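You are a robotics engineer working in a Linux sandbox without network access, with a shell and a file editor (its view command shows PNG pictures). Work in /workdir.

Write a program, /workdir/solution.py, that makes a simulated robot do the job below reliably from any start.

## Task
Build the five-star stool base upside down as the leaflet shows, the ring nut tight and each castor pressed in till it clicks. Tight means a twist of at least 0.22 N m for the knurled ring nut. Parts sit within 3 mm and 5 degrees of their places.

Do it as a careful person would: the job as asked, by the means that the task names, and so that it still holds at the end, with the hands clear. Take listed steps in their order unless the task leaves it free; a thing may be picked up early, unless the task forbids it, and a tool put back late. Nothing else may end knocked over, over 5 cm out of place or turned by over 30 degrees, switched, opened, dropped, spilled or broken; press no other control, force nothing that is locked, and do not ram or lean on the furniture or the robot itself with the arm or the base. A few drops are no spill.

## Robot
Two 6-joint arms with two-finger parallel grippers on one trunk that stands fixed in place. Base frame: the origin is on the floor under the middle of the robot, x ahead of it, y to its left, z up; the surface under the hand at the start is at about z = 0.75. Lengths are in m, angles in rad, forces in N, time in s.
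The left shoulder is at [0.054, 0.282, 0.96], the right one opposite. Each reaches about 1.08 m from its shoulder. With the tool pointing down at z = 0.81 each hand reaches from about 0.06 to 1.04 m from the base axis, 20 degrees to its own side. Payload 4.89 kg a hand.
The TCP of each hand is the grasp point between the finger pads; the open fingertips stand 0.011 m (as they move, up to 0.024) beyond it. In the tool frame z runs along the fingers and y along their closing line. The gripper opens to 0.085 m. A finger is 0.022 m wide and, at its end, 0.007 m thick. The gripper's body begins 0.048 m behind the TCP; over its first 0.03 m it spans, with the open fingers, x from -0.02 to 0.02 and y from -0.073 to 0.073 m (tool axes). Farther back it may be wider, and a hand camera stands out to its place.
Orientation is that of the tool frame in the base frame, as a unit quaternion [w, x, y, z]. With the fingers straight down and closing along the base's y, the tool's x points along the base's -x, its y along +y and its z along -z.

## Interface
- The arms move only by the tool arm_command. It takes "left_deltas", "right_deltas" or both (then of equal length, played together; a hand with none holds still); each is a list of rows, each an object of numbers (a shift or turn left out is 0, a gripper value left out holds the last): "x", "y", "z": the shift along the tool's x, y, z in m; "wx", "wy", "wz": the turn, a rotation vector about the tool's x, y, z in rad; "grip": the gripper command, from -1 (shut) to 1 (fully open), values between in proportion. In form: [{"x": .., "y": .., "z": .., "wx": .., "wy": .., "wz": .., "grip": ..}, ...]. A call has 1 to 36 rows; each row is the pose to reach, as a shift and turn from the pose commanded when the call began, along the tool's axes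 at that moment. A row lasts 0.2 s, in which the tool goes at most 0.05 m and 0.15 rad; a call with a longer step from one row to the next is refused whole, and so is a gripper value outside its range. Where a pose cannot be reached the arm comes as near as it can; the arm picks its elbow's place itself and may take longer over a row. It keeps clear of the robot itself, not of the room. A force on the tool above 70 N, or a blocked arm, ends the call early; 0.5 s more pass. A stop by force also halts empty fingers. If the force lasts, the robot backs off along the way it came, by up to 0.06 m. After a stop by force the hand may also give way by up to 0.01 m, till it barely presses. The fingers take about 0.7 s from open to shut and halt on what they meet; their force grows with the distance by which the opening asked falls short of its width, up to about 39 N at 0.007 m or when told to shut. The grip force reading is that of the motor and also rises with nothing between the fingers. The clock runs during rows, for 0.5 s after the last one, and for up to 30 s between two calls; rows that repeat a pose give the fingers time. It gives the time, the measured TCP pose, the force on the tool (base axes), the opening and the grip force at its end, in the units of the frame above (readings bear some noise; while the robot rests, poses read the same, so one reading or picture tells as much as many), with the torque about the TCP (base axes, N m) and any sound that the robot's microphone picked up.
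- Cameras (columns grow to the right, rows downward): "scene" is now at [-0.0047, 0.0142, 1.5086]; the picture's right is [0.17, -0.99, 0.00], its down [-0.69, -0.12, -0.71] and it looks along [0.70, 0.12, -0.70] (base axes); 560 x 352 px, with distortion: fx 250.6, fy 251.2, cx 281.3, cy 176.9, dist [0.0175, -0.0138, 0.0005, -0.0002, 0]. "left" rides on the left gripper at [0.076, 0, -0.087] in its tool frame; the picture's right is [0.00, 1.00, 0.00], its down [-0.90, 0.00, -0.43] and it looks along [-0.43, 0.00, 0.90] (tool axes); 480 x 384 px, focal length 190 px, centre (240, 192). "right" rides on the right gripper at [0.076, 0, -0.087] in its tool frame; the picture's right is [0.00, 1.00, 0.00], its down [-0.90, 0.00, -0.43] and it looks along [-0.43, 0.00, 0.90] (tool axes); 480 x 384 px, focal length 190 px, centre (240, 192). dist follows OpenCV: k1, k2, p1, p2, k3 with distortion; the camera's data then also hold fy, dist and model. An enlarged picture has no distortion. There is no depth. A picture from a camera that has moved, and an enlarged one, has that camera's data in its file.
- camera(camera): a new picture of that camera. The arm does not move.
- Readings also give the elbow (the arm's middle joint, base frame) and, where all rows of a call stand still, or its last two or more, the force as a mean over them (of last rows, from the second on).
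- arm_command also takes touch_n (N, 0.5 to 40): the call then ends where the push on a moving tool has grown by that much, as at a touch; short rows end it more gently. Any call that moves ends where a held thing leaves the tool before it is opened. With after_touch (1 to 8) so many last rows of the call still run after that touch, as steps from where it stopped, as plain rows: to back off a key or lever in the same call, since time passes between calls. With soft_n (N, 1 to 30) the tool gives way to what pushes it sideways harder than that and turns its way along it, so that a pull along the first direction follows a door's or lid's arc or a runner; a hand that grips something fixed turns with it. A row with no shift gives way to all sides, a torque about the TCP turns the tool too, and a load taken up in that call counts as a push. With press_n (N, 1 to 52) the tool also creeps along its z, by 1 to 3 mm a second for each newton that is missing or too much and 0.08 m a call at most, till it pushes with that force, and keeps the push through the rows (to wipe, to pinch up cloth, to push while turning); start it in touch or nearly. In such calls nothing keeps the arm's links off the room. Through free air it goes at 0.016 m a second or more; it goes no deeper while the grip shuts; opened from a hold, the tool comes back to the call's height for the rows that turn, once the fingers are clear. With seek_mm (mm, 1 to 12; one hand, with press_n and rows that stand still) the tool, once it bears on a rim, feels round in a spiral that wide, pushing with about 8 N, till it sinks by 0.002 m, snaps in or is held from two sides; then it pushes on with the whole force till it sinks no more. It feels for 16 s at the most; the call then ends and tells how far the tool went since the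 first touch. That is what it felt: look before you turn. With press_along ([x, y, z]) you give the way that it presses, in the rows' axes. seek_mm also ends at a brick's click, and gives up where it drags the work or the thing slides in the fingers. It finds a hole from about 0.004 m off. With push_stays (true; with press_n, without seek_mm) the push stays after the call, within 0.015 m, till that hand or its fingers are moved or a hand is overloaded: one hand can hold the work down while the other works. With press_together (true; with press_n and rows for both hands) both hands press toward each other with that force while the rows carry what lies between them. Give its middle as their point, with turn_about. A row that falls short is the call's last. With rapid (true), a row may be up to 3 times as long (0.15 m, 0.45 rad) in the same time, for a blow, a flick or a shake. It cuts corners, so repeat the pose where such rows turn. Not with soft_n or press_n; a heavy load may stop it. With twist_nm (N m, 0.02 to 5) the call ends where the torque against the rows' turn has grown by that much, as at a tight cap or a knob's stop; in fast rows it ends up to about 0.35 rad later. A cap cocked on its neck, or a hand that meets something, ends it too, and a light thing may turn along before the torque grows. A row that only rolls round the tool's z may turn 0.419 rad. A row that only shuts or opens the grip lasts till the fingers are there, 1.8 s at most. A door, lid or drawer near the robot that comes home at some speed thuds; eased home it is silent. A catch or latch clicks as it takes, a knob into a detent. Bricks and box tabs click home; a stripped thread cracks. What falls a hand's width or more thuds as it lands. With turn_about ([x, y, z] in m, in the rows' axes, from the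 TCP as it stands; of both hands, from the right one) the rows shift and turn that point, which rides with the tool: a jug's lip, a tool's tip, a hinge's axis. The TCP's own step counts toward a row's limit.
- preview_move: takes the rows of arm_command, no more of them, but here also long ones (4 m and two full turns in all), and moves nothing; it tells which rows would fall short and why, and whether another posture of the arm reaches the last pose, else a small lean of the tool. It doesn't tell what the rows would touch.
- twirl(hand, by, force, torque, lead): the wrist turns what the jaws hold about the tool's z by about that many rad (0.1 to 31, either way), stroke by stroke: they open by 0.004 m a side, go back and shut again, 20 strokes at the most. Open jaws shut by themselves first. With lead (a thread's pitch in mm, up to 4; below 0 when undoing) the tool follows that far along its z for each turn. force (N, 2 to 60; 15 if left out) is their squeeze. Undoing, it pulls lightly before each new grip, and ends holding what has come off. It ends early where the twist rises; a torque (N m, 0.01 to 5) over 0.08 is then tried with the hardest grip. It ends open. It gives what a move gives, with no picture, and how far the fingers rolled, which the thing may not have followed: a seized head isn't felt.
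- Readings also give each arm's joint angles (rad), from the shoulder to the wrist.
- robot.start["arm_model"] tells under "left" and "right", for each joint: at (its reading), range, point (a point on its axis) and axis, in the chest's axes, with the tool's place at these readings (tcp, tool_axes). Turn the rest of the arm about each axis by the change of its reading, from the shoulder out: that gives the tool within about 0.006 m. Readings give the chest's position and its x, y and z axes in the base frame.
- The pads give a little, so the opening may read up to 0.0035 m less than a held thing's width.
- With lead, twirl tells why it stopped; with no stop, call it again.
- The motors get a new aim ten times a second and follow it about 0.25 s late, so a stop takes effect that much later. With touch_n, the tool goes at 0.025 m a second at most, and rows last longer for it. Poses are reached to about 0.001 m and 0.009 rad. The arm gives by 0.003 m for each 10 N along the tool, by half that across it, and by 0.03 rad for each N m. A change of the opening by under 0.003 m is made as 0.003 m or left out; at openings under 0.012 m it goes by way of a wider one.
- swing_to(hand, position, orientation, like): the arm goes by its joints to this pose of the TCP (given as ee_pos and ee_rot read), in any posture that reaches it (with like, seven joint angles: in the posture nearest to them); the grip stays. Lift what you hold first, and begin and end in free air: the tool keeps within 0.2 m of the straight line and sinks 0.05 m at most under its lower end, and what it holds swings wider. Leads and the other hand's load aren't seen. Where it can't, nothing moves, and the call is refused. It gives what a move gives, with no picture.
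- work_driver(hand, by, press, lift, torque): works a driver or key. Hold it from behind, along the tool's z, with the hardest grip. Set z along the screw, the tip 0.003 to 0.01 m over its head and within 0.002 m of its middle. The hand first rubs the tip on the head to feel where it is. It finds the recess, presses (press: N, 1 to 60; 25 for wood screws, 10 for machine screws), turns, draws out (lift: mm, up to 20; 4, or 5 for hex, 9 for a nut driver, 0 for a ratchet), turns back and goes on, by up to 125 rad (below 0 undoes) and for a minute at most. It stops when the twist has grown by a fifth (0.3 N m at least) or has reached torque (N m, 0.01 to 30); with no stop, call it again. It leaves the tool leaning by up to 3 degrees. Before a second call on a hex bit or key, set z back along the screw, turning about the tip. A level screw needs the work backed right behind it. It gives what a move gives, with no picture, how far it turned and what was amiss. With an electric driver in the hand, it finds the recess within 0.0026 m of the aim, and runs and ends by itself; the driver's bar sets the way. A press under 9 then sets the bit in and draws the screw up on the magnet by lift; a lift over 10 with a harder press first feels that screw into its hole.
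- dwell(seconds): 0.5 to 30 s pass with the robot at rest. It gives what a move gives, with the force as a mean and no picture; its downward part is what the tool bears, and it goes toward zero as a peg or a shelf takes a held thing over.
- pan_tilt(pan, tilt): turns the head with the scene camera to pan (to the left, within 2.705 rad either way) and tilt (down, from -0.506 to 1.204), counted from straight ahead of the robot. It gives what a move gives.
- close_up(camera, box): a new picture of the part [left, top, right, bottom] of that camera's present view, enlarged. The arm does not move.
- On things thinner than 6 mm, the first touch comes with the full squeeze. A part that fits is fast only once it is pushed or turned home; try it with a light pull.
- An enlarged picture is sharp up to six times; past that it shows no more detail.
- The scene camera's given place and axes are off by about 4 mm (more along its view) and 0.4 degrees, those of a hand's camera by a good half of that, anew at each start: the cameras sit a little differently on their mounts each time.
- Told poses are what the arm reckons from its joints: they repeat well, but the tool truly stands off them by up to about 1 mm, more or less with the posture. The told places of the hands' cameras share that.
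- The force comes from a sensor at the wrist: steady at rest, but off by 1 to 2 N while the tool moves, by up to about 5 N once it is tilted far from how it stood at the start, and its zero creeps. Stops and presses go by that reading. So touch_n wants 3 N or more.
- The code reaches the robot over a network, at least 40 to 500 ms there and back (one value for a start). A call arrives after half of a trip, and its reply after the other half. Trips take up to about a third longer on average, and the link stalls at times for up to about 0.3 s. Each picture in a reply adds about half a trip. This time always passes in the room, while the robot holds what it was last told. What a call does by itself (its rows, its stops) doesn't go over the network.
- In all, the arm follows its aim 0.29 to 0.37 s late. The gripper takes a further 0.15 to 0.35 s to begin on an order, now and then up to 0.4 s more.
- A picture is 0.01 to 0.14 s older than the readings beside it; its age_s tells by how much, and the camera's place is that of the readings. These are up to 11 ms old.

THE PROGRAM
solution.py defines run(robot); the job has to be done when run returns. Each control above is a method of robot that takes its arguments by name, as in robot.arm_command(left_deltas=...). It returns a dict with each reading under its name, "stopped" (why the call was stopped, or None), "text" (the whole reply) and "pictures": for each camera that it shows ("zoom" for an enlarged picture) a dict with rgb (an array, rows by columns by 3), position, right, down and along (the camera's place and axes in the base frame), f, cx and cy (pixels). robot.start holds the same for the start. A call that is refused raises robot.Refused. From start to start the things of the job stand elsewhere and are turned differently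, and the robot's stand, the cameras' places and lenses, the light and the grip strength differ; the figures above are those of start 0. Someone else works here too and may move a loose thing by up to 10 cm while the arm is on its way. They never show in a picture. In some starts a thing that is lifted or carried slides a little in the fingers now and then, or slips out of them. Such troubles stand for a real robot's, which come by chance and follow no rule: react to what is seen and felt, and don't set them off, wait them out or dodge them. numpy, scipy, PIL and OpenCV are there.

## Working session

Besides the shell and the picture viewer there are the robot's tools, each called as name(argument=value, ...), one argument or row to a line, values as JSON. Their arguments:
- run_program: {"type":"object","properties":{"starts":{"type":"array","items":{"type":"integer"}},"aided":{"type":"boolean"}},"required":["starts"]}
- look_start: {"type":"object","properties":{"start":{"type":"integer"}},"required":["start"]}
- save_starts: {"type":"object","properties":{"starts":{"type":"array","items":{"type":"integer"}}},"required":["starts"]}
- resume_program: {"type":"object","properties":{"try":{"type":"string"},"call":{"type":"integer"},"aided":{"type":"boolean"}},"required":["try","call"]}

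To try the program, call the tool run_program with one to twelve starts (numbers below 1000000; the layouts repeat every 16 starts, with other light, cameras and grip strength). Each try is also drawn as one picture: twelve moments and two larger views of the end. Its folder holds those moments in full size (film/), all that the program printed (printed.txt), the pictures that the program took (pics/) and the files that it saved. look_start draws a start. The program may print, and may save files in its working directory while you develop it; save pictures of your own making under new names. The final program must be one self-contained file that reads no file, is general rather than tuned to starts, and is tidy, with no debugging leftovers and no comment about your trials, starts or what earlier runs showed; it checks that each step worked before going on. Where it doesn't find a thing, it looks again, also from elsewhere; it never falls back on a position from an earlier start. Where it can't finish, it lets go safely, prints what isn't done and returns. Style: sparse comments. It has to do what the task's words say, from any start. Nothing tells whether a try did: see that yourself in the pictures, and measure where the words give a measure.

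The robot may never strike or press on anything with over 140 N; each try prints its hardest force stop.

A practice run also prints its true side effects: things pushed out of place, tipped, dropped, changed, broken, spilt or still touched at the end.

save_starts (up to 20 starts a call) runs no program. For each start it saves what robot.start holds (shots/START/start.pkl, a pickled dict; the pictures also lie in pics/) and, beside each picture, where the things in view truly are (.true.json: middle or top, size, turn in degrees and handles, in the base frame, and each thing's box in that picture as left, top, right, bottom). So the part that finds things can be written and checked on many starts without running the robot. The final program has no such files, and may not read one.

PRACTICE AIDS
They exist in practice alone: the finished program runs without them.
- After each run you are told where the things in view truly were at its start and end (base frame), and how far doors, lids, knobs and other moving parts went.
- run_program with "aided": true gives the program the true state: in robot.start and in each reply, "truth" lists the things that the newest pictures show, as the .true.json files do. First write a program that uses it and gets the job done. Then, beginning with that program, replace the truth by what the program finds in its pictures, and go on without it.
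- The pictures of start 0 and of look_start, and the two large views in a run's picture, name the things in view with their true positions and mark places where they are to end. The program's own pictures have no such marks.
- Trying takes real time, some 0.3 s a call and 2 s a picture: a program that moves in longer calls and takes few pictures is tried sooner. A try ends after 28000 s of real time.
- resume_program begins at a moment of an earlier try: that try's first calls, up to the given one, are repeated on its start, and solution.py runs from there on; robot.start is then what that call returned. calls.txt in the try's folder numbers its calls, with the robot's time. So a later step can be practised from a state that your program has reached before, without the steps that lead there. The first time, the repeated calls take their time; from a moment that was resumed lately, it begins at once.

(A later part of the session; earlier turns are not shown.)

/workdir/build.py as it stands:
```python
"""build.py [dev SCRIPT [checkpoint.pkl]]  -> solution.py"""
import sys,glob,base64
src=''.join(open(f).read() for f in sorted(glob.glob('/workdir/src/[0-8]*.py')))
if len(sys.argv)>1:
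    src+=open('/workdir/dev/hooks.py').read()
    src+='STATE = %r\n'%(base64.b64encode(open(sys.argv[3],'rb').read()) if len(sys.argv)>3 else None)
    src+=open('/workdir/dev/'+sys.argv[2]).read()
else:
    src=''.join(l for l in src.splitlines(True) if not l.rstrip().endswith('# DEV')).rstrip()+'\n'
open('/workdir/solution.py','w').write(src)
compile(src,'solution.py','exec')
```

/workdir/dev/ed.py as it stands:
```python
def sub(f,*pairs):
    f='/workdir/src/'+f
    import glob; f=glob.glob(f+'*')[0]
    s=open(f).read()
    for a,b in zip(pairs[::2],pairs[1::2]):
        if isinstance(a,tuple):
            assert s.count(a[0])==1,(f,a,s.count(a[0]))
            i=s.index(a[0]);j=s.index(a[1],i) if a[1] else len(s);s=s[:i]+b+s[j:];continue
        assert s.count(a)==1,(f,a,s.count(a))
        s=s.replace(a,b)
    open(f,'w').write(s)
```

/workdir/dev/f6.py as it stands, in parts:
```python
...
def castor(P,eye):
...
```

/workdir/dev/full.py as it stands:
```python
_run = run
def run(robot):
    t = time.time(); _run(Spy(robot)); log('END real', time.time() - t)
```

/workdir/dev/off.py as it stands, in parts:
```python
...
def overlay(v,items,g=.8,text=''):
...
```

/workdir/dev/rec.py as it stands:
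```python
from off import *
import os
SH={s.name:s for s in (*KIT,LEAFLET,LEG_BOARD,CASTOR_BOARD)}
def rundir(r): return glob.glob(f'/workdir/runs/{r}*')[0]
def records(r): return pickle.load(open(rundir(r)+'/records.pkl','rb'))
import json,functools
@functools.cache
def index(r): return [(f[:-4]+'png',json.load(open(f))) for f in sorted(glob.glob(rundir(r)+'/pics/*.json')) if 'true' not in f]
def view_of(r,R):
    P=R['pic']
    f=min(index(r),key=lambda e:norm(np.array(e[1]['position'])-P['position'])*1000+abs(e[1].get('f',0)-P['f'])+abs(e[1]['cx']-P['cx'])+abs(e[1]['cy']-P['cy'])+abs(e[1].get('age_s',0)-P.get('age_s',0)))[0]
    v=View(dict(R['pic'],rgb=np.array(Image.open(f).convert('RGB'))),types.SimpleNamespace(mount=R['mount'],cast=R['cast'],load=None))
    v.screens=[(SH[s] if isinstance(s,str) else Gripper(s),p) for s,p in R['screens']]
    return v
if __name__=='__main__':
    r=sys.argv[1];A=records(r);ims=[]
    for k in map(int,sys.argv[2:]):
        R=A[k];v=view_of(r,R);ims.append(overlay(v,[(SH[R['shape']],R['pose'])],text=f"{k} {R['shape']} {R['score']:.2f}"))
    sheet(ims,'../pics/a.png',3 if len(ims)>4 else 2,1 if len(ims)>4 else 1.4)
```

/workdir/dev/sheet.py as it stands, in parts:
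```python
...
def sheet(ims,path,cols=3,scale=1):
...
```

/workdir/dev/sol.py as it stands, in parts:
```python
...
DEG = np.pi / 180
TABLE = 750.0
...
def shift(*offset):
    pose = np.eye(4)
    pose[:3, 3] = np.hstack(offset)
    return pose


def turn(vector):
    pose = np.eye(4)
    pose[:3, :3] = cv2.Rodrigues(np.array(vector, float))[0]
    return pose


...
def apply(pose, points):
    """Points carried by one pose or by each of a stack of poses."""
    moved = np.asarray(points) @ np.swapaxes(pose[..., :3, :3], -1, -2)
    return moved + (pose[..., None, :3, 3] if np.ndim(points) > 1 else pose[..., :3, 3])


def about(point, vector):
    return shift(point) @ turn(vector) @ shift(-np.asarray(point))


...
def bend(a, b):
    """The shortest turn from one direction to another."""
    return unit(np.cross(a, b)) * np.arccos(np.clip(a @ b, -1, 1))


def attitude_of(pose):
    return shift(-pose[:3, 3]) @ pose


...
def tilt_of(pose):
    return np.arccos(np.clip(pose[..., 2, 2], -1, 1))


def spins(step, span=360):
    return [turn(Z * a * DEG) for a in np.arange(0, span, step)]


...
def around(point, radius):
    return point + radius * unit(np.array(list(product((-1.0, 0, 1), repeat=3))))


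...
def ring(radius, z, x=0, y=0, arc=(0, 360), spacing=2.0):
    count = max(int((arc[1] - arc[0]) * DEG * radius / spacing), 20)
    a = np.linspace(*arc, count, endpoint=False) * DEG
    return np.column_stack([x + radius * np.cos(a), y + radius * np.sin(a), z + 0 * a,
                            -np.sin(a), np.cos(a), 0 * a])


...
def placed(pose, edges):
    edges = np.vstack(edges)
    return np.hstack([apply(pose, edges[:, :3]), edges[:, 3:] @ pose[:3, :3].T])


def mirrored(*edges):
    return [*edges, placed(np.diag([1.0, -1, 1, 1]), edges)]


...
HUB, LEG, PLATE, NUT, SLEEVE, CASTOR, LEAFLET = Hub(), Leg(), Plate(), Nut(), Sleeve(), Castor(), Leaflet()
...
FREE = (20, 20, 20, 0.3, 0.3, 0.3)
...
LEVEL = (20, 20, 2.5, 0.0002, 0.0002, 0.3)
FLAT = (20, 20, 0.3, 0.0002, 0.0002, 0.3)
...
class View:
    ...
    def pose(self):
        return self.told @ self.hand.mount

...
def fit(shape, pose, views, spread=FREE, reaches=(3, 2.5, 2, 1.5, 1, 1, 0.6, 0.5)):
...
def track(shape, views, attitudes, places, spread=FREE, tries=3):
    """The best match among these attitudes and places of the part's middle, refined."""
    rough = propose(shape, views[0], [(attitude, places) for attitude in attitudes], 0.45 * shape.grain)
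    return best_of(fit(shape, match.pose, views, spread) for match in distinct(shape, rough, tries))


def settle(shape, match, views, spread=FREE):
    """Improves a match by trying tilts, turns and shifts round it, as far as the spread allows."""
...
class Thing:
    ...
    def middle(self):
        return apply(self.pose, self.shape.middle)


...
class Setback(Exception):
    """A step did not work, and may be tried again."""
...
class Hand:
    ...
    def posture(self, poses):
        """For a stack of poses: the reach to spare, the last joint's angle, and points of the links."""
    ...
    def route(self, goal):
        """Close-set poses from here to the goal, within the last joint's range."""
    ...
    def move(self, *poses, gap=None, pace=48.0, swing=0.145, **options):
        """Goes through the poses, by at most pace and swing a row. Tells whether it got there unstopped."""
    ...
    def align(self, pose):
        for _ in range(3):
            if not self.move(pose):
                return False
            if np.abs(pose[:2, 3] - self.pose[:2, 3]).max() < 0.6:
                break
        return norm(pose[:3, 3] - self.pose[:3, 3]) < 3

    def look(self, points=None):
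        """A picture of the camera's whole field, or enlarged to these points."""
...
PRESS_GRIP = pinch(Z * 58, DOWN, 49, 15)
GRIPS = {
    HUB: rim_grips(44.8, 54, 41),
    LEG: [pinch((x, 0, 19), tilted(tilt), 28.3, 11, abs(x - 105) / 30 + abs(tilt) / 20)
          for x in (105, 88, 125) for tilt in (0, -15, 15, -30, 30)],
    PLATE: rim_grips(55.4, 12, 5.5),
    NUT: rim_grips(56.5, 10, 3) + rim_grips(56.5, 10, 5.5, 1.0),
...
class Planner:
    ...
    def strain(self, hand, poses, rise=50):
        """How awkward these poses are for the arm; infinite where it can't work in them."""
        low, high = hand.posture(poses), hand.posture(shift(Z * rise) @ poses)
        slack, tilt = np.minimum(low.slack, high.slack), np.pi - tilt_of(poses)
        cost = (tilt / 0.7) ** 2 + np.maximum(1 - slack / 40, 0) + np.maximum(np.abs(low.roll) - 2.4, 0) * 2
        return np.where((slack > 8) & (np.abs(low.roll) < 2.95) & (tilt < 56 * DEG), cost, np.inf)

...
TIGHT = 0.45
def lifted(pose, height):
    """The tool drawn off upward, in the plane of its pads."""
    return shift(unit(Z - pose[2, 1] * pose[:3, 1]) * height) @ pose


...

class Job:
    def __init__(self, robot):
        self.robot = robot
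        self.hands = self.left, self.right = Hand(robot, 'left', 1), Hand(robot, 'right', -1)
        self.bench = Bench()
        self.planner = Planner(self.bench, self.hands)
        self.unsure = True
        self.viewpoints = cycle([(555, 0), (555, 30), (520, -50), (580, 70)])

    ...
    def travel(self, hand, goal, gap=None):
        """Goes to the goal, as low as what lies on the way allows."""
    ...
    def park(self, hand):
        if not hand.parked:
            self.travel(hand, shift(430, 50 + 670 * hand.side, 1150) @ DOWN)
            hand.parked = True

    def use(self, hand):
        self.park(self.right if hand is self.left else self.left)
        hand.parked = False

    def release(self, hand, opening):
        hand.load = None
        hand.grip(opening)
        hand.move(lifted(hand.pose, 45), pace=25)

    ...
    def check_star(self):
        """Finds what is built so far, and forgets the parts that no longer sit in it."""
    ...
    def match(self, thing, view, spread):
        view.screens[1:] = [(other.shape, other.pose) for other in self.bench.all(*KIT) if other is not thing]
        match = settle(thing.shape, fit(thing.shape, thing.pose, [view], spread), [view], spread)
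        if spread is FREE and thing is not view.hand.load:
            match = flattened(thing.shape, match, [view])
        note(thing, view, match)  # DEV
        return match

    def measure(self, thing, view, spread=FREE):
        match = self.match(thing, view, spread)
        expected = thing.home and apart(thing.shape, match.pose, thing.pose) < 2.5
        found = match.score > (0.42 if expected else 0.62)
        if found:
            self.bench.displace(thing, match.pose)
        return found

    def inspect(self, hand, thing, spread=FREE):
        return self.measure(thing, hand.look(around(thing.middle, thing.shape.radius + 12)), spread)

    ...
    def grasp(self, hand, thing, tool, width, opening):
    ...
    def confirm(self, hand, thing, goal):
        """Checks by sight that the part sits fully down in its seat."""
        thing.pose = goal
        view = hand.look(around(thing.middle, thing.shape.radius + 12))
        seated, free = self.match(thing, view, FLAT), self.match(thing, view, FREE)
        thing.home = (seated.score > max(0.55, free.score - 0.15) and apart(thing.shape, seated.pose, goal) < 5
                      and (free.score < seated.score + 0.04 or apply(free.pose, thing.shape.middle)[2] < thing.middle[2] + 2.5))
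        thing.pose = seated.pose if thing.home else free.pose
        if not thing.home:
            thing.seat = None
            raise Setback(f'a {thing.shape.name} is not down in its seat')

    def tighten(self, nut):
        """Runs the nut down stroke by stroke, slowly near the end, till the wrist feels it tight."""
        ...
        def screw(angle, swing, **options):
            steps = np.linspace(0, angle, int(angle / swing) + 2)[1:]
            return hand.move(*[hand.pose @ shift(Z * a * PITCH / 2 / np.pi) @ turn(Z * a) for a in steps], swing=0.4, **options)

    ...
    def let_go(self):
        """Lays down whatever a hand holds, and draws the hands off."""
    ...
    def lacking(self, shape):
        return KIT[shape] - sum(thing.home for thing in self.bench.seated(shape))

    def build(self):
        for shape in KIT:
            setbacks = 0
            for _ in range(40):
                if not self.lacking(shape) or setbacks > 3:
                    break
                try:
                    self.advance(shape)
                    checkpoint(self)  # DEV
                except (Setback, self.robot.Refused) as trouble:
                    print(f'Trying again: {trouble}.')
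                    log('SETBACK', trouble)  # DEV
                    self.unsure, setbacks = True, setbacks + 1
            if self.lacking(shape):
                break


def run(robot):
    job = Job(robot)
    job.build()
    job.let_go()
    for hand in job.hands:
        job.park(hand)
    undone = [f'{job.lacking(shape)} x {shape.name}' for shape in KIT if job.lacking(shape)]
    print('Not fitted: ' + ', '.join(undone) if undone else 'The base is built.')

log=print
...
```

View /workdir/pics/a.png

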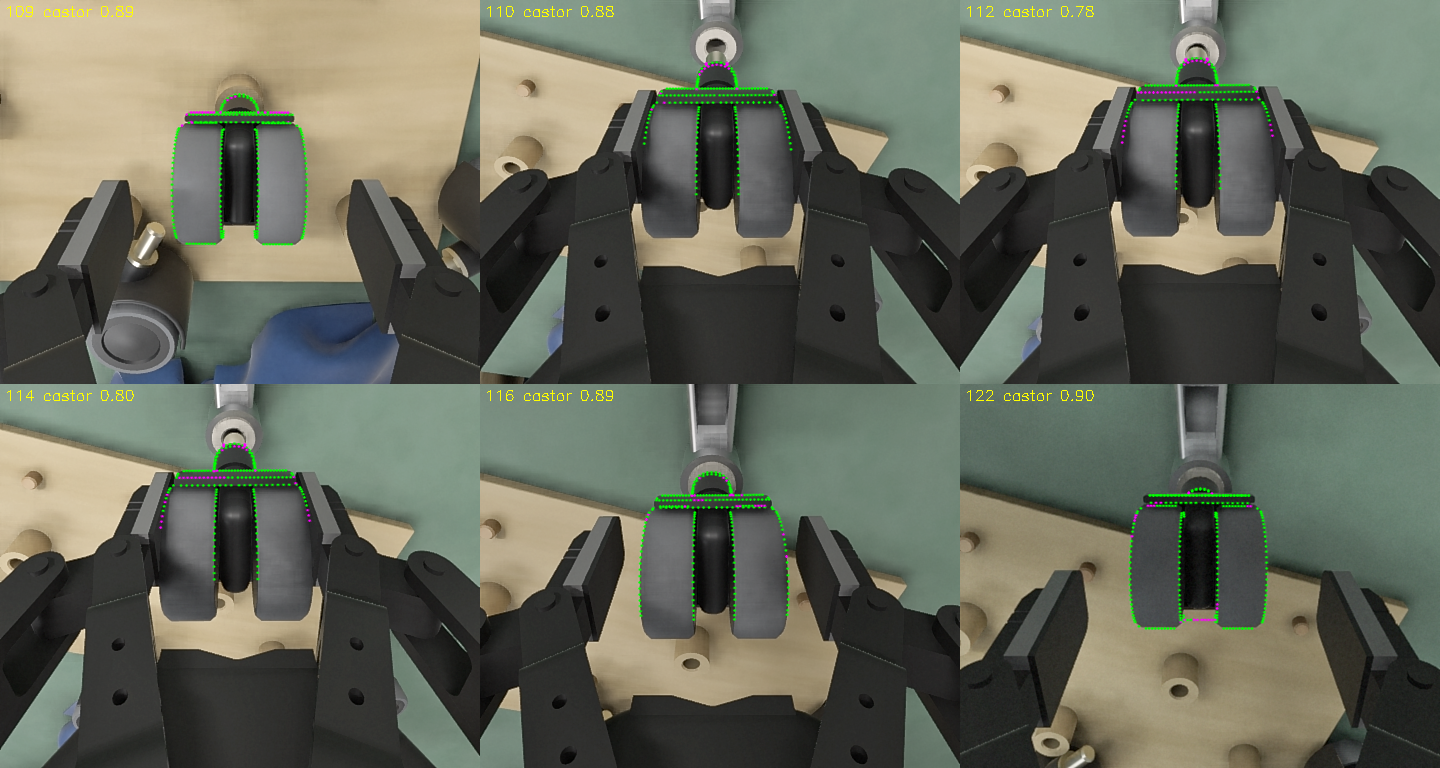

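```bash
cd /workdir/dev && cat > /tmp/e1.py <<'EOF'
from ed import sub
sub('20',
"""flanks that show in profile only. Twins are turns after which it looks much the same, and its stroke
    is how far it goes into its seat.\"\"\"""",
"""flanks that show in profile only. Twins are turns after which it looks much the same as it lies, ups
    are the axes that may stand plumb, and its stroke is how far it goes into its seat.\"\"\"""",
"    round = False\n", "    round, ups = False, (Z,)\n",
"    stroke = 19.1\n", "    stroke, ups = 19.1, (Y, -Y, Z)\n",
"    blunt = mirrored(placed(AXLE, [ring(23.44, 24.5), ring(24.88, 23.05), ring(24.88, 8.3)]))\n",
"    blunt = mirrored(placed(AXLE, [ring(23.44, 24.5), ring(24.88, 23.05), ring(24.88, 8.3)]))\n    blunt += [ring(5.4, 1.2, spacing=0.8)]\n")
sub('30',
"""        twin = track(shape, views, [attitude_of(match.pose) @ twin for twin in shape.twins], middle[None], spread, 4)
""",
"""        twins = shape.twins if middle[2] < TABLE + 50 else ()
        twin = track(shape, views, [attitude_of(match.pose) @ twin for twin in twins], middle[None], spread, 4)
""",
"""    up = max((match.pose[:3, :3] @ rest[2, :3] for rest in shape.rests[:1 if shape.round else 2]), key=lambda v: v[2])
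""",
"""    up = max((match.pose[:3, :3] @ up for up in shape.ups), key=lambda v: v[2])
""")
sub('50',
"""        self.reply = reply
""", """        self.stopped = reply.get('stopped')
        self.clicked = any(sound in str(reply.get('heard')) for sound in ('snap', 'click'))
""",
"if self.reply['stopped']:", "if self.stopped:")
sub('70',
"TIGHT = 0.45", "TIGHT = 0.4",
("        hand.move(shift(Z * (goal[2, 3] - thing.pose[2, 3] - 2)) @ hand.pose, touch_n=6)", "    def confirm"),
"""        hand.move(shift(Z * (goal[2, 3] - thing.pose[2, 3] - 2)) @ hand.pose, touch_n=6)
        log('  down', thing.pose[:3, 3] - goal[:3, 3], hand.force)  # DEV
        thing.seat, thing.home = plan.seat, shape is CASTOR and hand.clicked
        if plan.grip is PRESS_GRIP and not thing.home and self.planner.strain(hand, trailing(thing, hand.pose[None])) < 9:
            return self.press(hand, thing)
        self.release(hand, plan.grip.width + 10)
        if shape not in (NUT, CASTOR):
            self.confirm(hand, thing, goal)

""",
"def require(condition", '''def trailing(castor, tools):
    """These tool poses, once they have swivelled the castor to trail away from the hub."""
    outward, trail = castor.seat.parent.seat.parent.pose[:3, 0], castor.pose[:3, 0]
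    return about(castor.pose[:3, 3], Z * np.arctan2(np.cross(trail, outward)[2], trail @ outward)) @ tools


def require(condition''',
("    def tighten(self, nut):", "    # the order of work"),
'''    def tighten(self, nut):
        """Runs the nut down stroke by stroke, slowly near the end, and then makes it tight."""
        hand, plate, grip = self.left, nut.seat.parent, GRIPS[NUT][0]
        self.use(hand)

        def start():
            tool = shift(nut.pose[:3, 3]) @ grip.pose
            return tool @ turn(Z * (hand.posture(tool[None]).roll[0] - 2.8))

        self.travel(hand, lifted(start(), 20), 72)
        for _ in range(8):
            view = hand.look(around(plate.middle + Z * 8, 56))
            require(self.measure(nut, view) and self.measure(plate, view, FLAT), 'the nut is not on the spigot')
            free = (nut.pose[2, 3] - plate.pose[2, 3] - 16.5) / LEAD
            hand.align(start())
            rest = hand.torque[2]
            hand.grip(0)
            log('  nut', free, hand.gap, hand.force, hand.torque)  # DEV
            require(abs(hand.gap - grip.width) < 4.5, 'the fingers missed the nut')
            quick = np.clip(free, 0.1, 5.2)
            if not (screw(hand, quick, 0.14, twist_nm=0.25) and screw(hand, 5.3 - quick, 0.06, twist_nm=0.25)):
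                nut.home = free < 7 and self.wrench(hand, rest)
                self.release(hand, 72)
                require(nut.home, 'the nut is not tight')
                self.inspect(hand, nut)
                return self.check_star()
            nut.pose = shift(Z * -5.3 * LEAD) @ nut.pose
            hand.grip(72)
            hand.move(*[hand.pose @ turn(Z * -a) for a in np.linspace(0, 5.3, 15)[1:]], swing=0.4)
        raise Setback('the nut does not run down')

    @staticmethod
    def wrench(hand, rest):
        """Turns on in small steps till the twist stays high. Bearing down keeps the base from turning along."""
        twists = [0, 0]
        for force in 16, 24, 32:
            hand.move(*[hand.pose] * 4, press_n=force, push_stays=True)
            for _ in range(8):
                screw(hand, 0.012, 0.012, press_n=force, push_stays=True)
                log('  twist', hand.force, hand.torque, hand.posture(hand.pose[None]).roll * 100, hand.pose[:3, 3])  # DEV
                twists.append(hand.torque[2] - rest)
                if min(np.mean(twists[-3:]), np.median(twists[-3:])) > TIGHT:
                    return True
        return False

    def regrip(self, castor):
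        """Takes a castor that stands loose in its sleeve from straight above, and presses it."""
        hand, sleeve = self.left, castor.seat.parent
        self.use(hand)
        castor.pose = (shift(apply(sleeve.pose, Z * 6)) @ turn(bend(castor.pose[:3, 2], Z)) @ attitude_of(castor.pose))
        grips = np.array(spins(180)) @ PRESS_GRIP.pose
        first, last = (self.planner.strain(hand, tools) for tools in (castor.pose @ grips, trailing(castor, castor.pose @ grips)))
        grip = grips[np.argmin(first + np.minimum(last, 9) + (0, 1.5))]
        self.travel(hand, lifted(castor.pose @ grip, 55), 70)
        expected = castor.pose
        require(self.inspect(hand, castor, LEVEL) and norm(castor.pose[:3, 3] - expected[:3, 3]) < 6,
                'a castor does not stand in its sleeve')
        self.grasp(hand, castor, castor.pose @ grip, PRESS_GRIP.width, 70)
        hand.load, hand.hold = castor, inv(grip)
        self.press(hand, castor)

    def press(self, hand, castor):
        """Swivels the held castor to trail outward, and presses it till it clicks."""
        tool = trailing(castor, hand.pose)
        roll = hand.posture(tool[None]).roll[0]
        hand.move(*hand.route(tool @ turn(Z * (roll - np.clip(roll, -2.95, 2.95))))[3::3], twist_nm=0.3)
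        log('  swivelled', castor.pose[:3, 3] - castor.seat.parent.pose[:3, 3], hand.force, hand.torque)  # DEV
        lowest = hand.pose[2, 3] - 12
        for force in 12, 20, 26, 32, 38, 44, 50:
            hand.move(*[hand.pose] * 6, press_n=force)
            log('  press', force, castor.pose[:3, 3] - castor.seat.parent.pose[:3, 3], hand.force)  # DEV
            castor.home = hand.clicked
            if castor.home or hand.pose[2, 3] < lowest:
                break
        self.release(hand, 66)
        castor.pose[2, 3] = castor.seat.parent.pose[2, 3] + castor.seat.place[2, 3]
        require(castor.home, 'a castor did not click')

''',
"PITCH = 3.0\n", "LEAD = 3.0 / (2 * np.pi)\n",
"def trailing(castor", '''def screw(hand, angle, swing, **options):
    steps = np.linspace(0, angle, int(angle / swing) + 2)[1:]
    return hand.move(*[hand.pose @ shift(Z * a * LEAD) @ turn(Z * a) for a in steps], swing=0.4, **options)


def trailing(castor''')
EOF
python3 /tmp/e1.py 2>&1 || (cp /tmp/e1.py e1.py && python3 e1.py); grep -n "reply" ../src/*.py | grep -v "def read" | head
cat > t8.py <<'EOF'
from rec import *
r='017_start17';A=records(r);ims=[]
for k,sp in ((109,FREE),(110,FREE),(112,FREE),(114,FREE),(116,LEVEL),(122,LEVEL)):
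    R=A[k];v=view_of(r,R);p=R['before']
    if sp is LEVEL: p=shift(793,39.5,768)@turn(bend(p[:3,2],Z))@attitude_of(p)
    m=settle(CASTOR,fit(CASTOR,p,[v],sp),[v],sp)
    print(k,m.score,m.pose[:3,3],R['pose'][:3,3],tilt_of(m.pose)/DEG)
    im=overlay(v,[(CASTOR,m.pose)],text=f"{k} {m.score:.2f}")
    ims.append(cv2.resize(im[10:202,120:360],None,fx=2,fy=2))
sheet(ims,'../pics/a.png',3,1)
EOF
python3 t8.py
```

```text
Traceback (most recent call last):
  File "/tmp/e1.py", line 1, in <module>
    from ed import sub
ModuleNotFoundError: No module named 'ed'
../src/50_arm.py:48:        w, x, y, z = reply[self.name + '_ee_rot']
../src/50_arm.py:50:                          1000 * np.array(reply[self.name + '_ee_pos']))
../src/50_arm.py:51:        self.gap = 1000 * reply[self.name + '_finger_gap']
../src/50_arm.py:52:        self.force = np.array(reply[self.name + '_contact_force'])
../src/50_arm.py:53:        self.torque = np.array(reply[self.name + '_wrist_torque'])
../src/50_arm.py:54:        self.stopped = reply.get('stopped')
../src/50_arm.py:55:        self.clicked = any(sound in str(reply.get('heard')) for sound in ('snap', 'click'))
109 0.8504983388704319 [820.39 -95.57 762.72] [820.38 -95.58 762.72] 2.2603011045632724
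110 0.8974358974358975 [792.36  39.32 799.87] [792.97  38.31 800.12] 0.7479657391414511
112 0.8141592920353983 [791.38  41.89 793.39] [791.65  41.06 793.56] 1.3566083271498404
114 0.8318965517241379 [792.38  40.72 790.45] [792.72  39.78 790.52] 0.809215439817714
116 0.9244444444444444 [793.27  40.06 769.  ] [793.59  38.72 768.77] 9.79535512679529e-05
122 0.8458781362007168 [793.15  39.58 766.44] [796.69  28.27 764.21] 1.574280817616329e-05
```

View /workdir/pics/a.png

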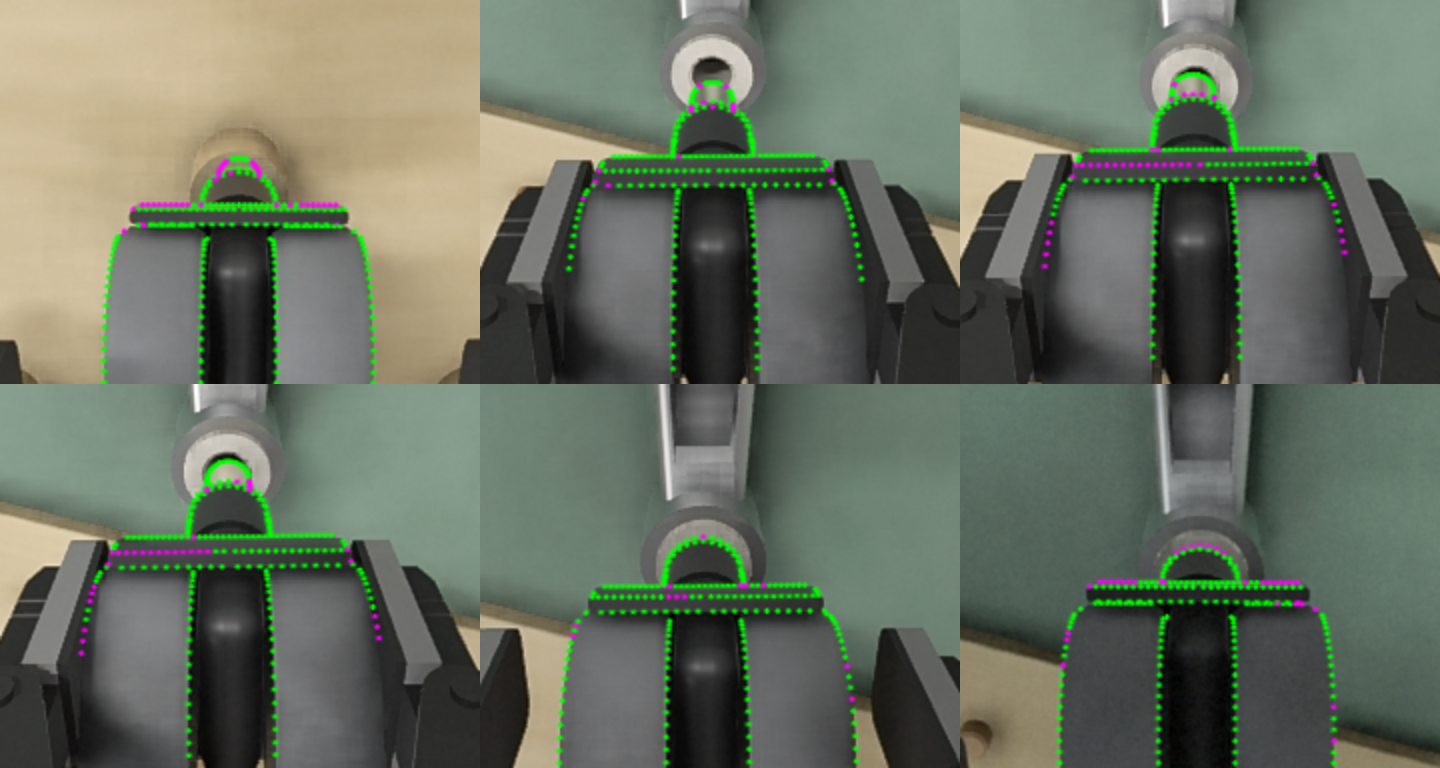

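```bash
cd /workdir/dev && cat > e1.py <<'EOF'
from ed import sub
sub('70',
"""class Job:""", '''def require_seated(thing, condition):
    if not condition:
        thing.seat, thing.home = None, False
        raise Setback(f'a {thing.shape.name} is not in its seat')


class Job:''',
"""        if not thing.home:
            thing.seat = None
            raise Setback(f'a {thing.shape.name} is not down in its seat')
""", """        require_seated(thing, thing.home)
""",
"""        require(self.inspect(hand, castor, LEVEL) and norm(castor.pose[:3, 3] - expected[:3, 3]) < 6,
                'a castor does not stand in its sleeve')
""", """        require_seated(castor, self.inspect(hand, castor, LEVEL) and norm(castor.pose[:3, 3] - expected[:3, 3]) < 6)
""",
"""            require(self.measure(nut, view) and self.measure(plate, view, FLAT), 'the nut is not on the spigot')
""", """            require(self.measure(plate, view, FLAT), 'the base is not where it was')
            require_seated(nut, self.measure(nut, view))
""",
"""    job.let_go()
    for hand in job.hands:
        job.park(hand)
""", """    job.finish()
""",
"""            if self.lacking(shape):
                break
""", """            if self.lacking(shape):
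                break

    def finish(self):
        for _ in range(3):
            try:
                self.let_go()
                for hand in self.hands:
                    self.park(hand)
                return
            except (Setback, self.robot.Refused) as trouble:
                print(f'Trying again: {trouble}.')
""")
EOF
python3 e1.py && cd .. && python3 build.py dev full.py
```

```text
(no output)
```

run_program(
  starts=[16,18,20,21],
)

```text
start 16: the program ran to its end; ended at 887 s after 477 calls; force stops 0; side effects: none; picture: runs/018_start16/film.png
truly, at the start (base frame, m): slotted hub middle [0.823, 0.167, 0.783], turned -49.0 degrees; aluminium leg middle [0.607, 0.524, 0.777], turned -90.0 degrees; nylon sleeve middle [0.579, -0.253, 0.771], turned -141.0 degrees; aluminium leg middle [0.663, 0.524, 0.777], turned -90.0 degrees; nylon sleeve middle [0.763, -0.091, 0.771], turned -55.0 degrees; aluminium leg middle [0.719, 0.524, 0.777], turned -90.0 degrees; nylon sleeve middle [0.715, -0.09, 0.771], turned -56.0 degrees; aluminium leg middle [0.775, 0.524, 0.777], turned -90.0 degrees; nylon sleeve middle [0.796, -0.011, 0.762], turned 110.0 degrees; aluminium leg middle [0.831, 0.524, 0.777], turned -90.0 degrees; nylon sleeve middle [0.897, -0.112, 0.771], turned -69.0 degrees; retaining plate middle [0.922, 0.57, 0.767], turned -90.0 degrees; push-in castor middle [0.591, -0.164, 0.785], turned 168.0 degrees; push-in castor middle [0.668, -0.158, 0.803], turned -91.0 degrees; push-in castor middle [0.819, -0.256, 0.783], turned -62.0 degrees; push-in castor middle [1.004, -0.111, 0.774], turned 104.0 degrees
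truly, at the end (base frame, m): slotted hub middle [0.726, 0.183, 0.783], turned -54.0 degrees; aluminium leg middle [0.76, 0.067, 0.768], turned -72.0 degrees; aluminium leg middle [0.626, 0.251, 0.768], turned 144.0 degrees; nylon sleeve middle [0.565, 0.295, 0.776], turned -36.0 degrees; aluminium leg middle [0.76, 0.294, 0.768], turned 72.0 degrees; nylon sleeve middle [0.564, 0.067, 0.776], turned -55.0 degrees; aluminium leg middle [0.843, 0.182, 0.768], turned 1.0 degrees; nylon sleeve middle [0.783, 0.367, 0.776], turned 142.0 degrees; aluminium leg middle [0.626, 0.111, 0.768], turned -145.0 degrees; nylon sleeve middle [0.784, -0.005, 0.776], turned -67.0 degrees; retaining plate middle [0.723, 0.18, 0.794], turned -121.0 degrees; push-in castor middle [0.788, 0.381, 0.81], turned 73.0 degrees; push-in castor middle [0.551, 0.058, 0.81], turned -145.0 degrees; push-in castor middle [0.934, 0.184, 0.81], turned 4.0 degrees; push-in castor middle [0.552, 0.304, 0.81], turned 144.0 degrees; push-in castor middle [0.789, -0.02, 0.81], turned -73.0 degrees
The base is built.

start 18: the program ran to its end; ended at 1042 s after 488 calls; force stops 0; side effects: none; picture: runs/018_start18/film.png
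truly, at the start (base frame, m): slotted hub middle [0.727, 0.112, 0.783], turned -71.0 degrees; aluminium leg middle [0.607, 0.475, 0.777], turned -90.0 degrees; nylon sleeve middle [0.77, -0.122, 0.771], turned -25.0 degrees; aluminium leg middle [0.663, 0.475, 0.777], turned -90.0 degrees; nylon sleeve middle [0.608, -0.181, 0.771], turned 158.0 degrees; aluminium leg middle [0.719, 0.475, 0.777], turned -90.0 degrees; nylon sleeve middle [0.738, -0.186, 0.771], turned 117.0 degrees; aluminium leg middle [0.775, 0.475, 0.777], turned -90.0 degrees; nylon sleeve middle [0.982, -0.141, 0.762], turned 117.0 degrees; aluminium leg middle [0.831, 0.475, 0.777], turned -90.0 degrees; nylon sleeve middle [0.805, -0.021, 0.762], turned -22.0 degrees; retaining plate middle [0.922, 0.52, 0.767], turned -90.0 degrees; push-in castor middle [0.628, -0.287, 0.783], turned -25.0 degrees; push-in castor middle [0.636, -0.112, 0.783], turned 69.0 degrees; push-in castor middle [0.718, -0.267, 0.784], turned 172.0 degrees; push-in castor middle [0.82, -0.213, 0.803], turned -90.0 degrees
truly, at the end (base frame, m): slotted hub middle [0.721, 0.131, 0.783], turned -53.0 degrees; aluminium leg middle [0.756, 0.015, 0.768], turned -71.0 degrees; nylon sleeve middle [0.563, 0.012, 0.776], turned 17.0 degrees; aluminium leg middle [0.753, 0.242, 0.768], turned 73.0 degrees; nylon sleeve middle [0.56, 0.243, 0.776], turned -152.0 degrees; aluminium leg middle [0.838, 0.13, 0.768], turned 1.0 degrees; aluminium leg middle [0.623, 0.057, 0.768], turned -143.0 degrees; aluminium leg middle [0.621, 0.199, 0.768], turned 144.0 degrees; nylon sleeve middle [0.775, 0.314, 0.776], turned -2.0 degrees; retaining plate middle [0.717, 0.129, 0.794], turned -107.0 degrees; push-in castor middle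 [0.55, 0.002, 0.81], turned -143.0 degrees; push-in castor middle [0.929, 0.132, 0.81], turned 1.0 degrees; push-in castor middle [0.809, 0.169, 0.788], turned 73.0 degrees; push-in castor middle [0.786, -0.071, 0.81], turned -71.0 degrees; push-in castor middle [0.861, 0.264, 0.769], turned -110.0 degrees; knurled ring nut middle [0.718, 0.128, 0.809], turned -169.0 degrees
Trying again: the sleeve is not where it was.
Trying again: a castor could not be lined up.
Trying again: a castor is not where it was.
Trying again: the sleeve is not where it was.
Not fitted: 2 x castor

start 20: the program ran to its end; ended at 179 s after 82 calls; force stops 0; side effects: none; picture: runs/018_start20/film.png
truly, at the start (base frame, m): slotted hub middle [0.722, 0.17, 0.783], turned 45.0 degrees; aluminium leg middle [0.631, 0.547, 0.777], turned -87.0 degrees; nylon sleeve middle [0.647, -0.109, 0.771], turned -91.0 degrees; aluminium leg middle [0.687, 0.55, 0.777], turned -87.0 degrees; nylon sleeve middle [0.736, -0.064, 0.771], turned -96.0 degrees; aluminium leg middle [0.743, 0.553, 0.777], turned -87.0 degrees; nylon sleeve middle [0.728, 0.01, 0.759], turned -175.0 degrees; aluminium leg middle [0.799, 0.557, 0.777], turned -87.0 degrees; aluminium leg middle [0.855, 0.56, 0.777], turned -87.0 degrees; nylon sleeve middle [0.841, -0.027, 0.771], turned 49.0 degrees; retaining plate middle [0.943, 0.611, 0.767], turned -87.0 degrees; push-in castor middle [0.595, -0.209, 0.783], turned -14.0 degrees; push-in castor middle [0.713, -0.13, 0.785], turned 36.0 degrees; push-in castor middle [0.795, -0.203, 0.783], turned -1.0 degrees; push-in castor middle [0.866, -0.117, 0.785], turned 175.0 degrees; push-in castor middle [0.962, -0.151, 0.776], turned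 -76.0 degrees
truly, at the end (base frame, m): slotted hub middle [0.722, 0.17, 0.783], turned 45.0 degrees; aluminium leg middle [0.631, 0.547, 0.777], turned -87.0 degrees; nylon sleeve middle [0.647, -0.109, 0.771], turned -91.0 degrees; aluminium leg middle [0.687, 0.55, 0.777], turned -87.0 degrees; nylon sleeve middle [0.736, -0.064, 0.771], turned -96.0 degrees; aluminium leg middle [0.743, 0.553, 0.777], turned -87.0 degrees; nylon sleeve middle [0.728, 0.01, 0.759], turned -175.0 degrees; aluminium leg middle [0.799, 0.557, 0.777], turned -87.0 degrees; nylon sleeve middle [0.976, -0.074, 0.762], turned 18.0 degrees; aluminium leg middle [0.855, 0.56, 0.777], turned -87.0 degrees; nylon sleeve middle [0.841, -0.027, 0.771], turned 49.0 degrees; retaining plate middle [0.943, 0.611, 0.767], turned -87.0 degrees; push-in castor middle [0.595, -0.209, 0.783], turned -14.0 degrees; push-in castor middle [0.713, -0.13, 0.785], turned 36.0 degrees; push-in castor middle [0.795, -0.203, 0.783], turned -1.0 degrees; push-in castor middle [0.866, -0.117, 0.785], turned 175.0 degrees
Trying again: no way to take a hub.
Trying again: no way to take a hub.
Trying again: no way to take a hub.
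Trying again: no way to take a hub.
Not fitted: 1 x hub, 5 x leg, 1 x retaining plate, 1 x ring nut, 5 x sleeve, 5 x castor

start 21: the program ran to its end; ended at 309 s after 103 calls; force stops 0; side effects: none; picture: runs/018_start21/film.png
truly, at the start (base frame, m): slotted hub middle [0.797, 0.175, 0.783], turned -60.0 degrees; aluminium leg middle [0.62, 0.446, 0.777], turned -88.0 degrees; nylon sleeve middle [0.762, -0.221, 0.771], turned -83.0 degrees; aluminium leg middle [0.676, 0.448, 0.777], turned -88.0 degrees; nylon sleeve middle [0.71, -0.11, 0.771], turned 2.0 degrees; aluminium leg middle [0.732, 0.451, 0.777], turned -88.0 degrees; nylon sleeve middle [0.746, -0.137, 0.771], turned -90.0 degrees; aluminium leg middle [0.788, 0.453, 0.777], turned -88.0 degrees; nylon sleeve middle [0.842, 0.013, 0.762], turned -88.0 degrees; aluminium leg middle [0.844, 0.456, 0.777], turned -88.0 degrees; nylon sleeve middle [0.848, -0.116, 0.771], turned -81.0 degrees; retaining plate middle [0.933, 0.505, 0.767], turned -88.0 degrees; push-in castor middle [0.654, -0.222, 0.783], turned -131.0 degrees; push-in castor middle [0.595, -0.185, 0.783], turned -41.0 degrees; push-in castor middle [0.661, -0.349, 0.777], turned -130.0 degrees; push-in castor middle [0.82, -0.213, 0.803], turned -90.0 degrees
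truly, at the end (base frame, m): slotted hub middle [0.857, 0.245, 0.783], turned 20.0 degrees; aluminium leg middle [0.62, 0.446, 0.777], turned -88.0 degrees; nylon sleeve middle [0.762, -0.221, 0.771], turned -83.0 degrees; aluminium leg middle [0.676, 0.448, 0.777], turned -88.0 degrees; nylon sleeve middle [0.71, -0.11, 0.771], turned 2.0 degrees; aluminium leg middle [0.732, 0.451, 0.777], turned -88.0 degrees; nylon sleeve middle [0.746, -0.137, 0.771], turned -90.0 degrees; aluminium leg middle [0.788, 0.453, 0.777], turned -88.0 degrees; nylon sleeve middle [0.842, 0.013, 0.762], turned -88.0 degrees; aluminium leg middle [0.844, 0.456, 0.777], turned -88.0 degrees; nylon sleeve middle [0.848, -0.116, 0.771], turned -81.0 degrees; retaining plate middle [0.933, 0.505, 0.767], turned -88.0 degrees; push-in castor middle [0.654, -0.222, 0.783], turned -131.0 degrees; push-in castor middle [0.595, -0.185, 0.783], turned -41.0 degrees; push-in castor middle [0.661, -0.349, 0.777], turned -130.0 degrees; push-in castor middle [0.82, -0.213, 0.803], turned -90.0 degrees
Trying again: no way to take a retaining plate.
Trying again: no way to take a retaining plate.
Trying again: no way to take a retaining plate.
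Trying again: no way to take a retaining plate.
Not fitted: 5 x leg, 1 x retaining plate, 1 x ring nut, 5 x sleeve, 5 x castor
```

View /workdir/runs/018_start16/film.png

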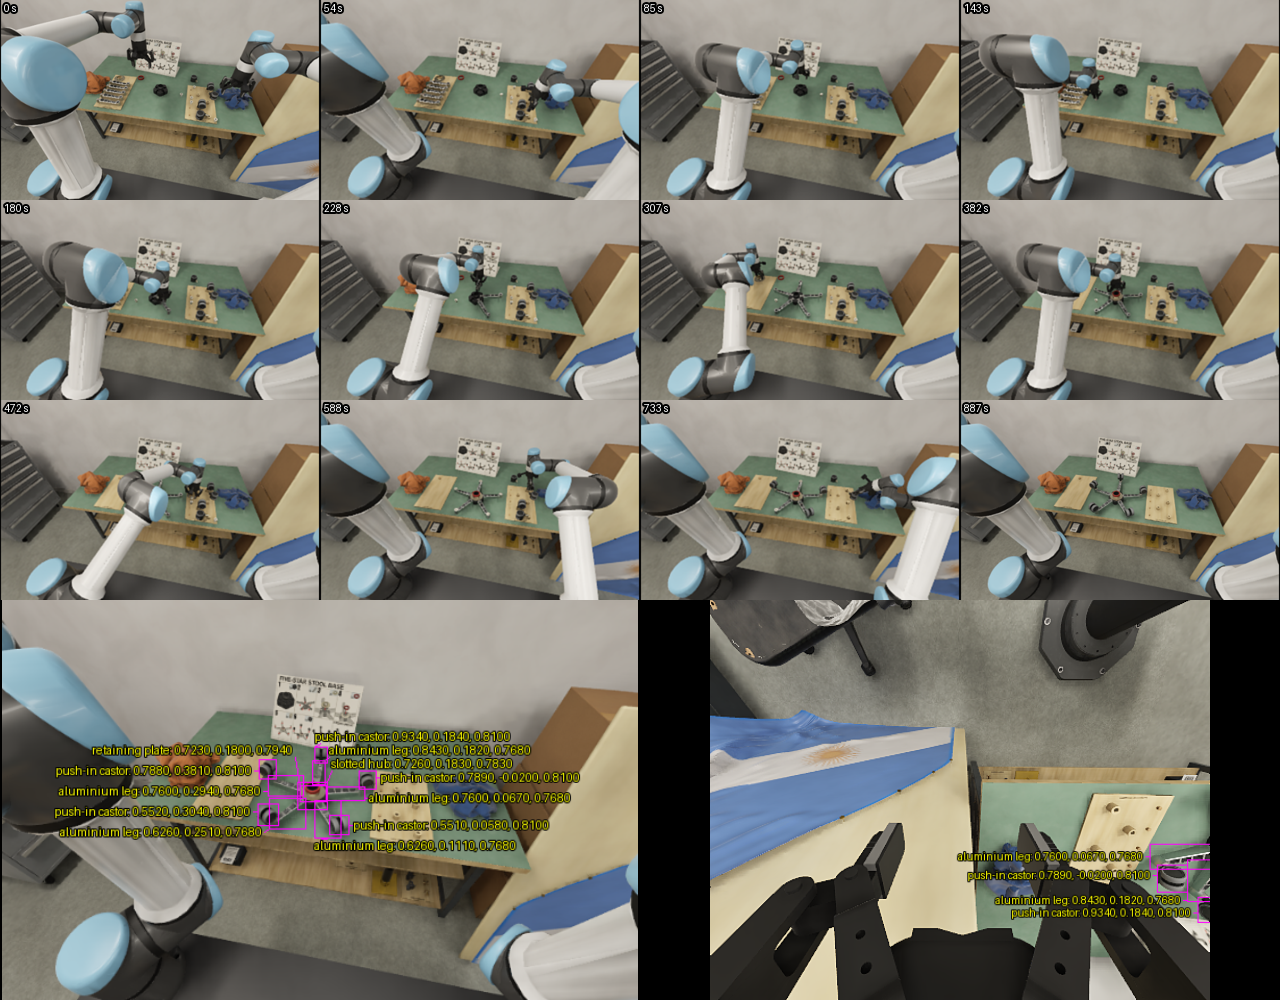

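```bash
cd /workdir; tail -1 runs/018_start16/log.txt; grep -v "see#" runs/018_start20/log.txt | awk '/mount left/{f=1} f' | cut -c1-160 | head -42; echo; grep -v "see#" runs/018_start21/log.txt | awk '/mount left/{f=1} f' | cut -c1-160 | head -60
```

```text
[477 t887 c112] END real 1092.39
[30 t86 c39] mount left [ 0.04 -2.75  2.65] [-0.34  0.13  0.01] 0.96 [724.34 165.74 749.24]
[44 t97 c41]   cand leg board [794. 554. 759.] 0 0.93
[44 t97 c42]   cand castor board [ 751. -124.  759.] 0 0.75
[44 t97 c43]   cand leaflet [544. 177. 767.] 0 0.71
[44 t97 c51]   cand leg [852. 557. 789.] 0 0.83
[44 t97 c52]   cand leg [797. 554. 789.] 0 0.85
[44 t97 c52]   cand leg [686. 548. 789.] 0 0.85
[44 t97 c52]   cand leg [631. 544. 789.] 0 0.84
[44 t97 c52]   cand leg [742. 551. 789.] 0 0.76
[44 t97 c54]   cand hub [723. 163. 787.] 0 0.92
[44 t97 c62]   cand castor [ 723. -145.  781.] 90 0.85
[44 t97 c62]   cand castor [ 795. -221.  781.] 90 0.82
[44 t97 c62]   cand castor [ 591. -227.  782.] 90 0.77
[44 t97 c63]   cand castor [ 868. -101.  781.] 90 0.73
[44 t97 c64]   cand castor [ 949. -157.  778.] 68 0.78
[44 t97 c65]   cand retaining plate [942. 607. 768.] 0 0.92
[44 t97 c65]   cand ring nut [947. 464. 766.] 0 0.91
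[44 t97 c70]   cand sleeve [ 647. -111.  774.] 0 0.98
[44 t97 c70]   cand sleeve [735. -66. 774.] 0 0.87
[44 t97 c70]   cand sleeve [840. -29. 774.] 0 0.85
[44 t97 c70]   cand sleeve [974. -76. 765.] 0 0.79
[44 t97 c70]   cand sleeve [1099.  268.  760.] 79 0.65
[44 t97 c71] site [722.23 214.86 750.  ] 0.0 1.2
[44 t97 c71] SETBACK no way to take a hub
[56 t133 c80]   cand sleeve [1119.  -28.  761.] 85 0.71
[56 t133 c80] site [722.23 214.86 750.  ] 0.0 1.2
[56 t133 c81] SETBACK no way to take a hub
[68 t148 c88]   cand sleeve [988. -76. 761.] 66 0.76
[68 t148 c88]   cand sleeve [1080.  372.  760.] 81 0.67
[68 t148 c89] site [722.23 214.86 750.  ] 0.0 1.2
[68 t148 c90] SETBACK no way to take a hub
[80 t163 c97]   cand sleeve [1109.  372.  760.] 83 0.72
[80 t163 c98] site [722.23 214.86 750.  ] 0.0 1.2
[80 t163 c98] SETBACK no way to take a hub
[82 t179 c98] END real 282.36

[30 t94 c39] mount left [ 1.18 -2.56 -2.95] [0.07 0.19 0.06] 0.95 [794.   172.41 750.89]
[44 t109 c41]   cand leg board [784. 454. 759.] 0 0.93
[44 t109 c42]   cand castor board [ 759. -216.  759.] 0 0.74
[44 t109 c42]   cand leaflet [545. 188. 767.] 0 0.75
[44 t109 c49]   cand leg [621. 447. 790.] 0 0.88
[44 t109 c50]   cand leg [732. 452. 790.] 0 0.87
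[44 t109 c50]   cand leg [676. 449. 790.] 0 0.84
[44 t109 c50]   cand leg [787. 454. 790.] 0 0.8
[44 t109 c50]   cand leg [843. 457. 790.] 0 0.8
[44 t109 c53]   cand hub [792. 170. 789.] 0 0.89
[44 t109 c62]   cand castor [ 821. -215.  819.] 0 0.77
[44 t109 c62]   cand castor [ 587. -202.  784.] 88 0.76
[44 t109 c63]   cand castor [ 645. -216.  782.] 101 0.79
[44 t109 c64]   cand castor [ 894. -226.  783.] 90 0.58
[44 t109 c65]   cand castor [ 650. -343.  775.] 82 0.81
[44 t109 c66]   cand retaining plate [931. 506. 772.] 0 0.96
[44 t109 c66]   cand ring nut [944. 341. 759.] 13 0.91
[44 t109 c70]   cand sleeve [ 710. -111.  774.] 0 0.92
[44 t109 c70]   cand sleeve [ 762. -222.  774.] 0 0.87
[44 t109 c70]   cand sleeve [ 746. -138.  774.] 0 0.87
[44 t109 c70]   cand sleeve [842.  12. 765.] 0 0.85
[44 t109 c71]   cand sleeve [ 848. -117.  775.] 0 0.81
[44 t109 c71] site [711.71 119.15 750.  ] 0.0 2.82
[46 t152 c72]    EXTRA arm_command {'left hand out of reach, approached as far as the arm can': 'row 14 (row 14: joint 3 at its end (1 is at the shoulder); shor
[47 t152 c72] carry hub left cost 4.35 [793.38 173.32 788.63] to spot [861.71 244.15 748.4 ] tilts 20.0 20.0
[50 t160 c72]   grip 44.9 44.8 [ 1.7 -0.1  0.8]
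[52 t163 c72]    EXTRA arm_command {'left hand out of reach, approached as far as the arm can': 'row 5 (row 5: joint 3 at its end (1 is at the shoulder); short 
[53 t174 c72]    STOP arm_command stopped in row 11 (left hand): TOUCH
[55 t177 c73] SETBACK no way to take a retaining plate
[72 t203 c74]   star 0.94 [-1.44 -2.99  0.  ] -4.0
[72 t203 c89]   cand castor [ 642. -212.  783.] 90 0.73
[72 t203 c89]   cand castor [ 587. -198.  783.] 93 0.7
[72 t203 c90]   cand castor [ 893. -226.  784.] 90 0.6
[72 t203 c91] SETBACK no way to take a retaining plate
[87 t244 c92]   star 0.94 [0.17 0.31 0.  ] 0.0
[87 t244 c109]   cand castor [ 584. -199.  784.] 90 0.77
[87 t244 c109]   cand castor [639. 422. 784.] 106 0.59
[87 t244 c110] SETBACK no way to take a retaining plate
[102 t286 c112]   star 0.93 [-0.2 -0.2  0. ] 0.0
[102 t286 c127]   cand castor [ 894. -226.  783.] 90 0.6
[102 t286 c129] SETBACK no way to take a retaining plate
[103 t309 c129] END real 407.06
```

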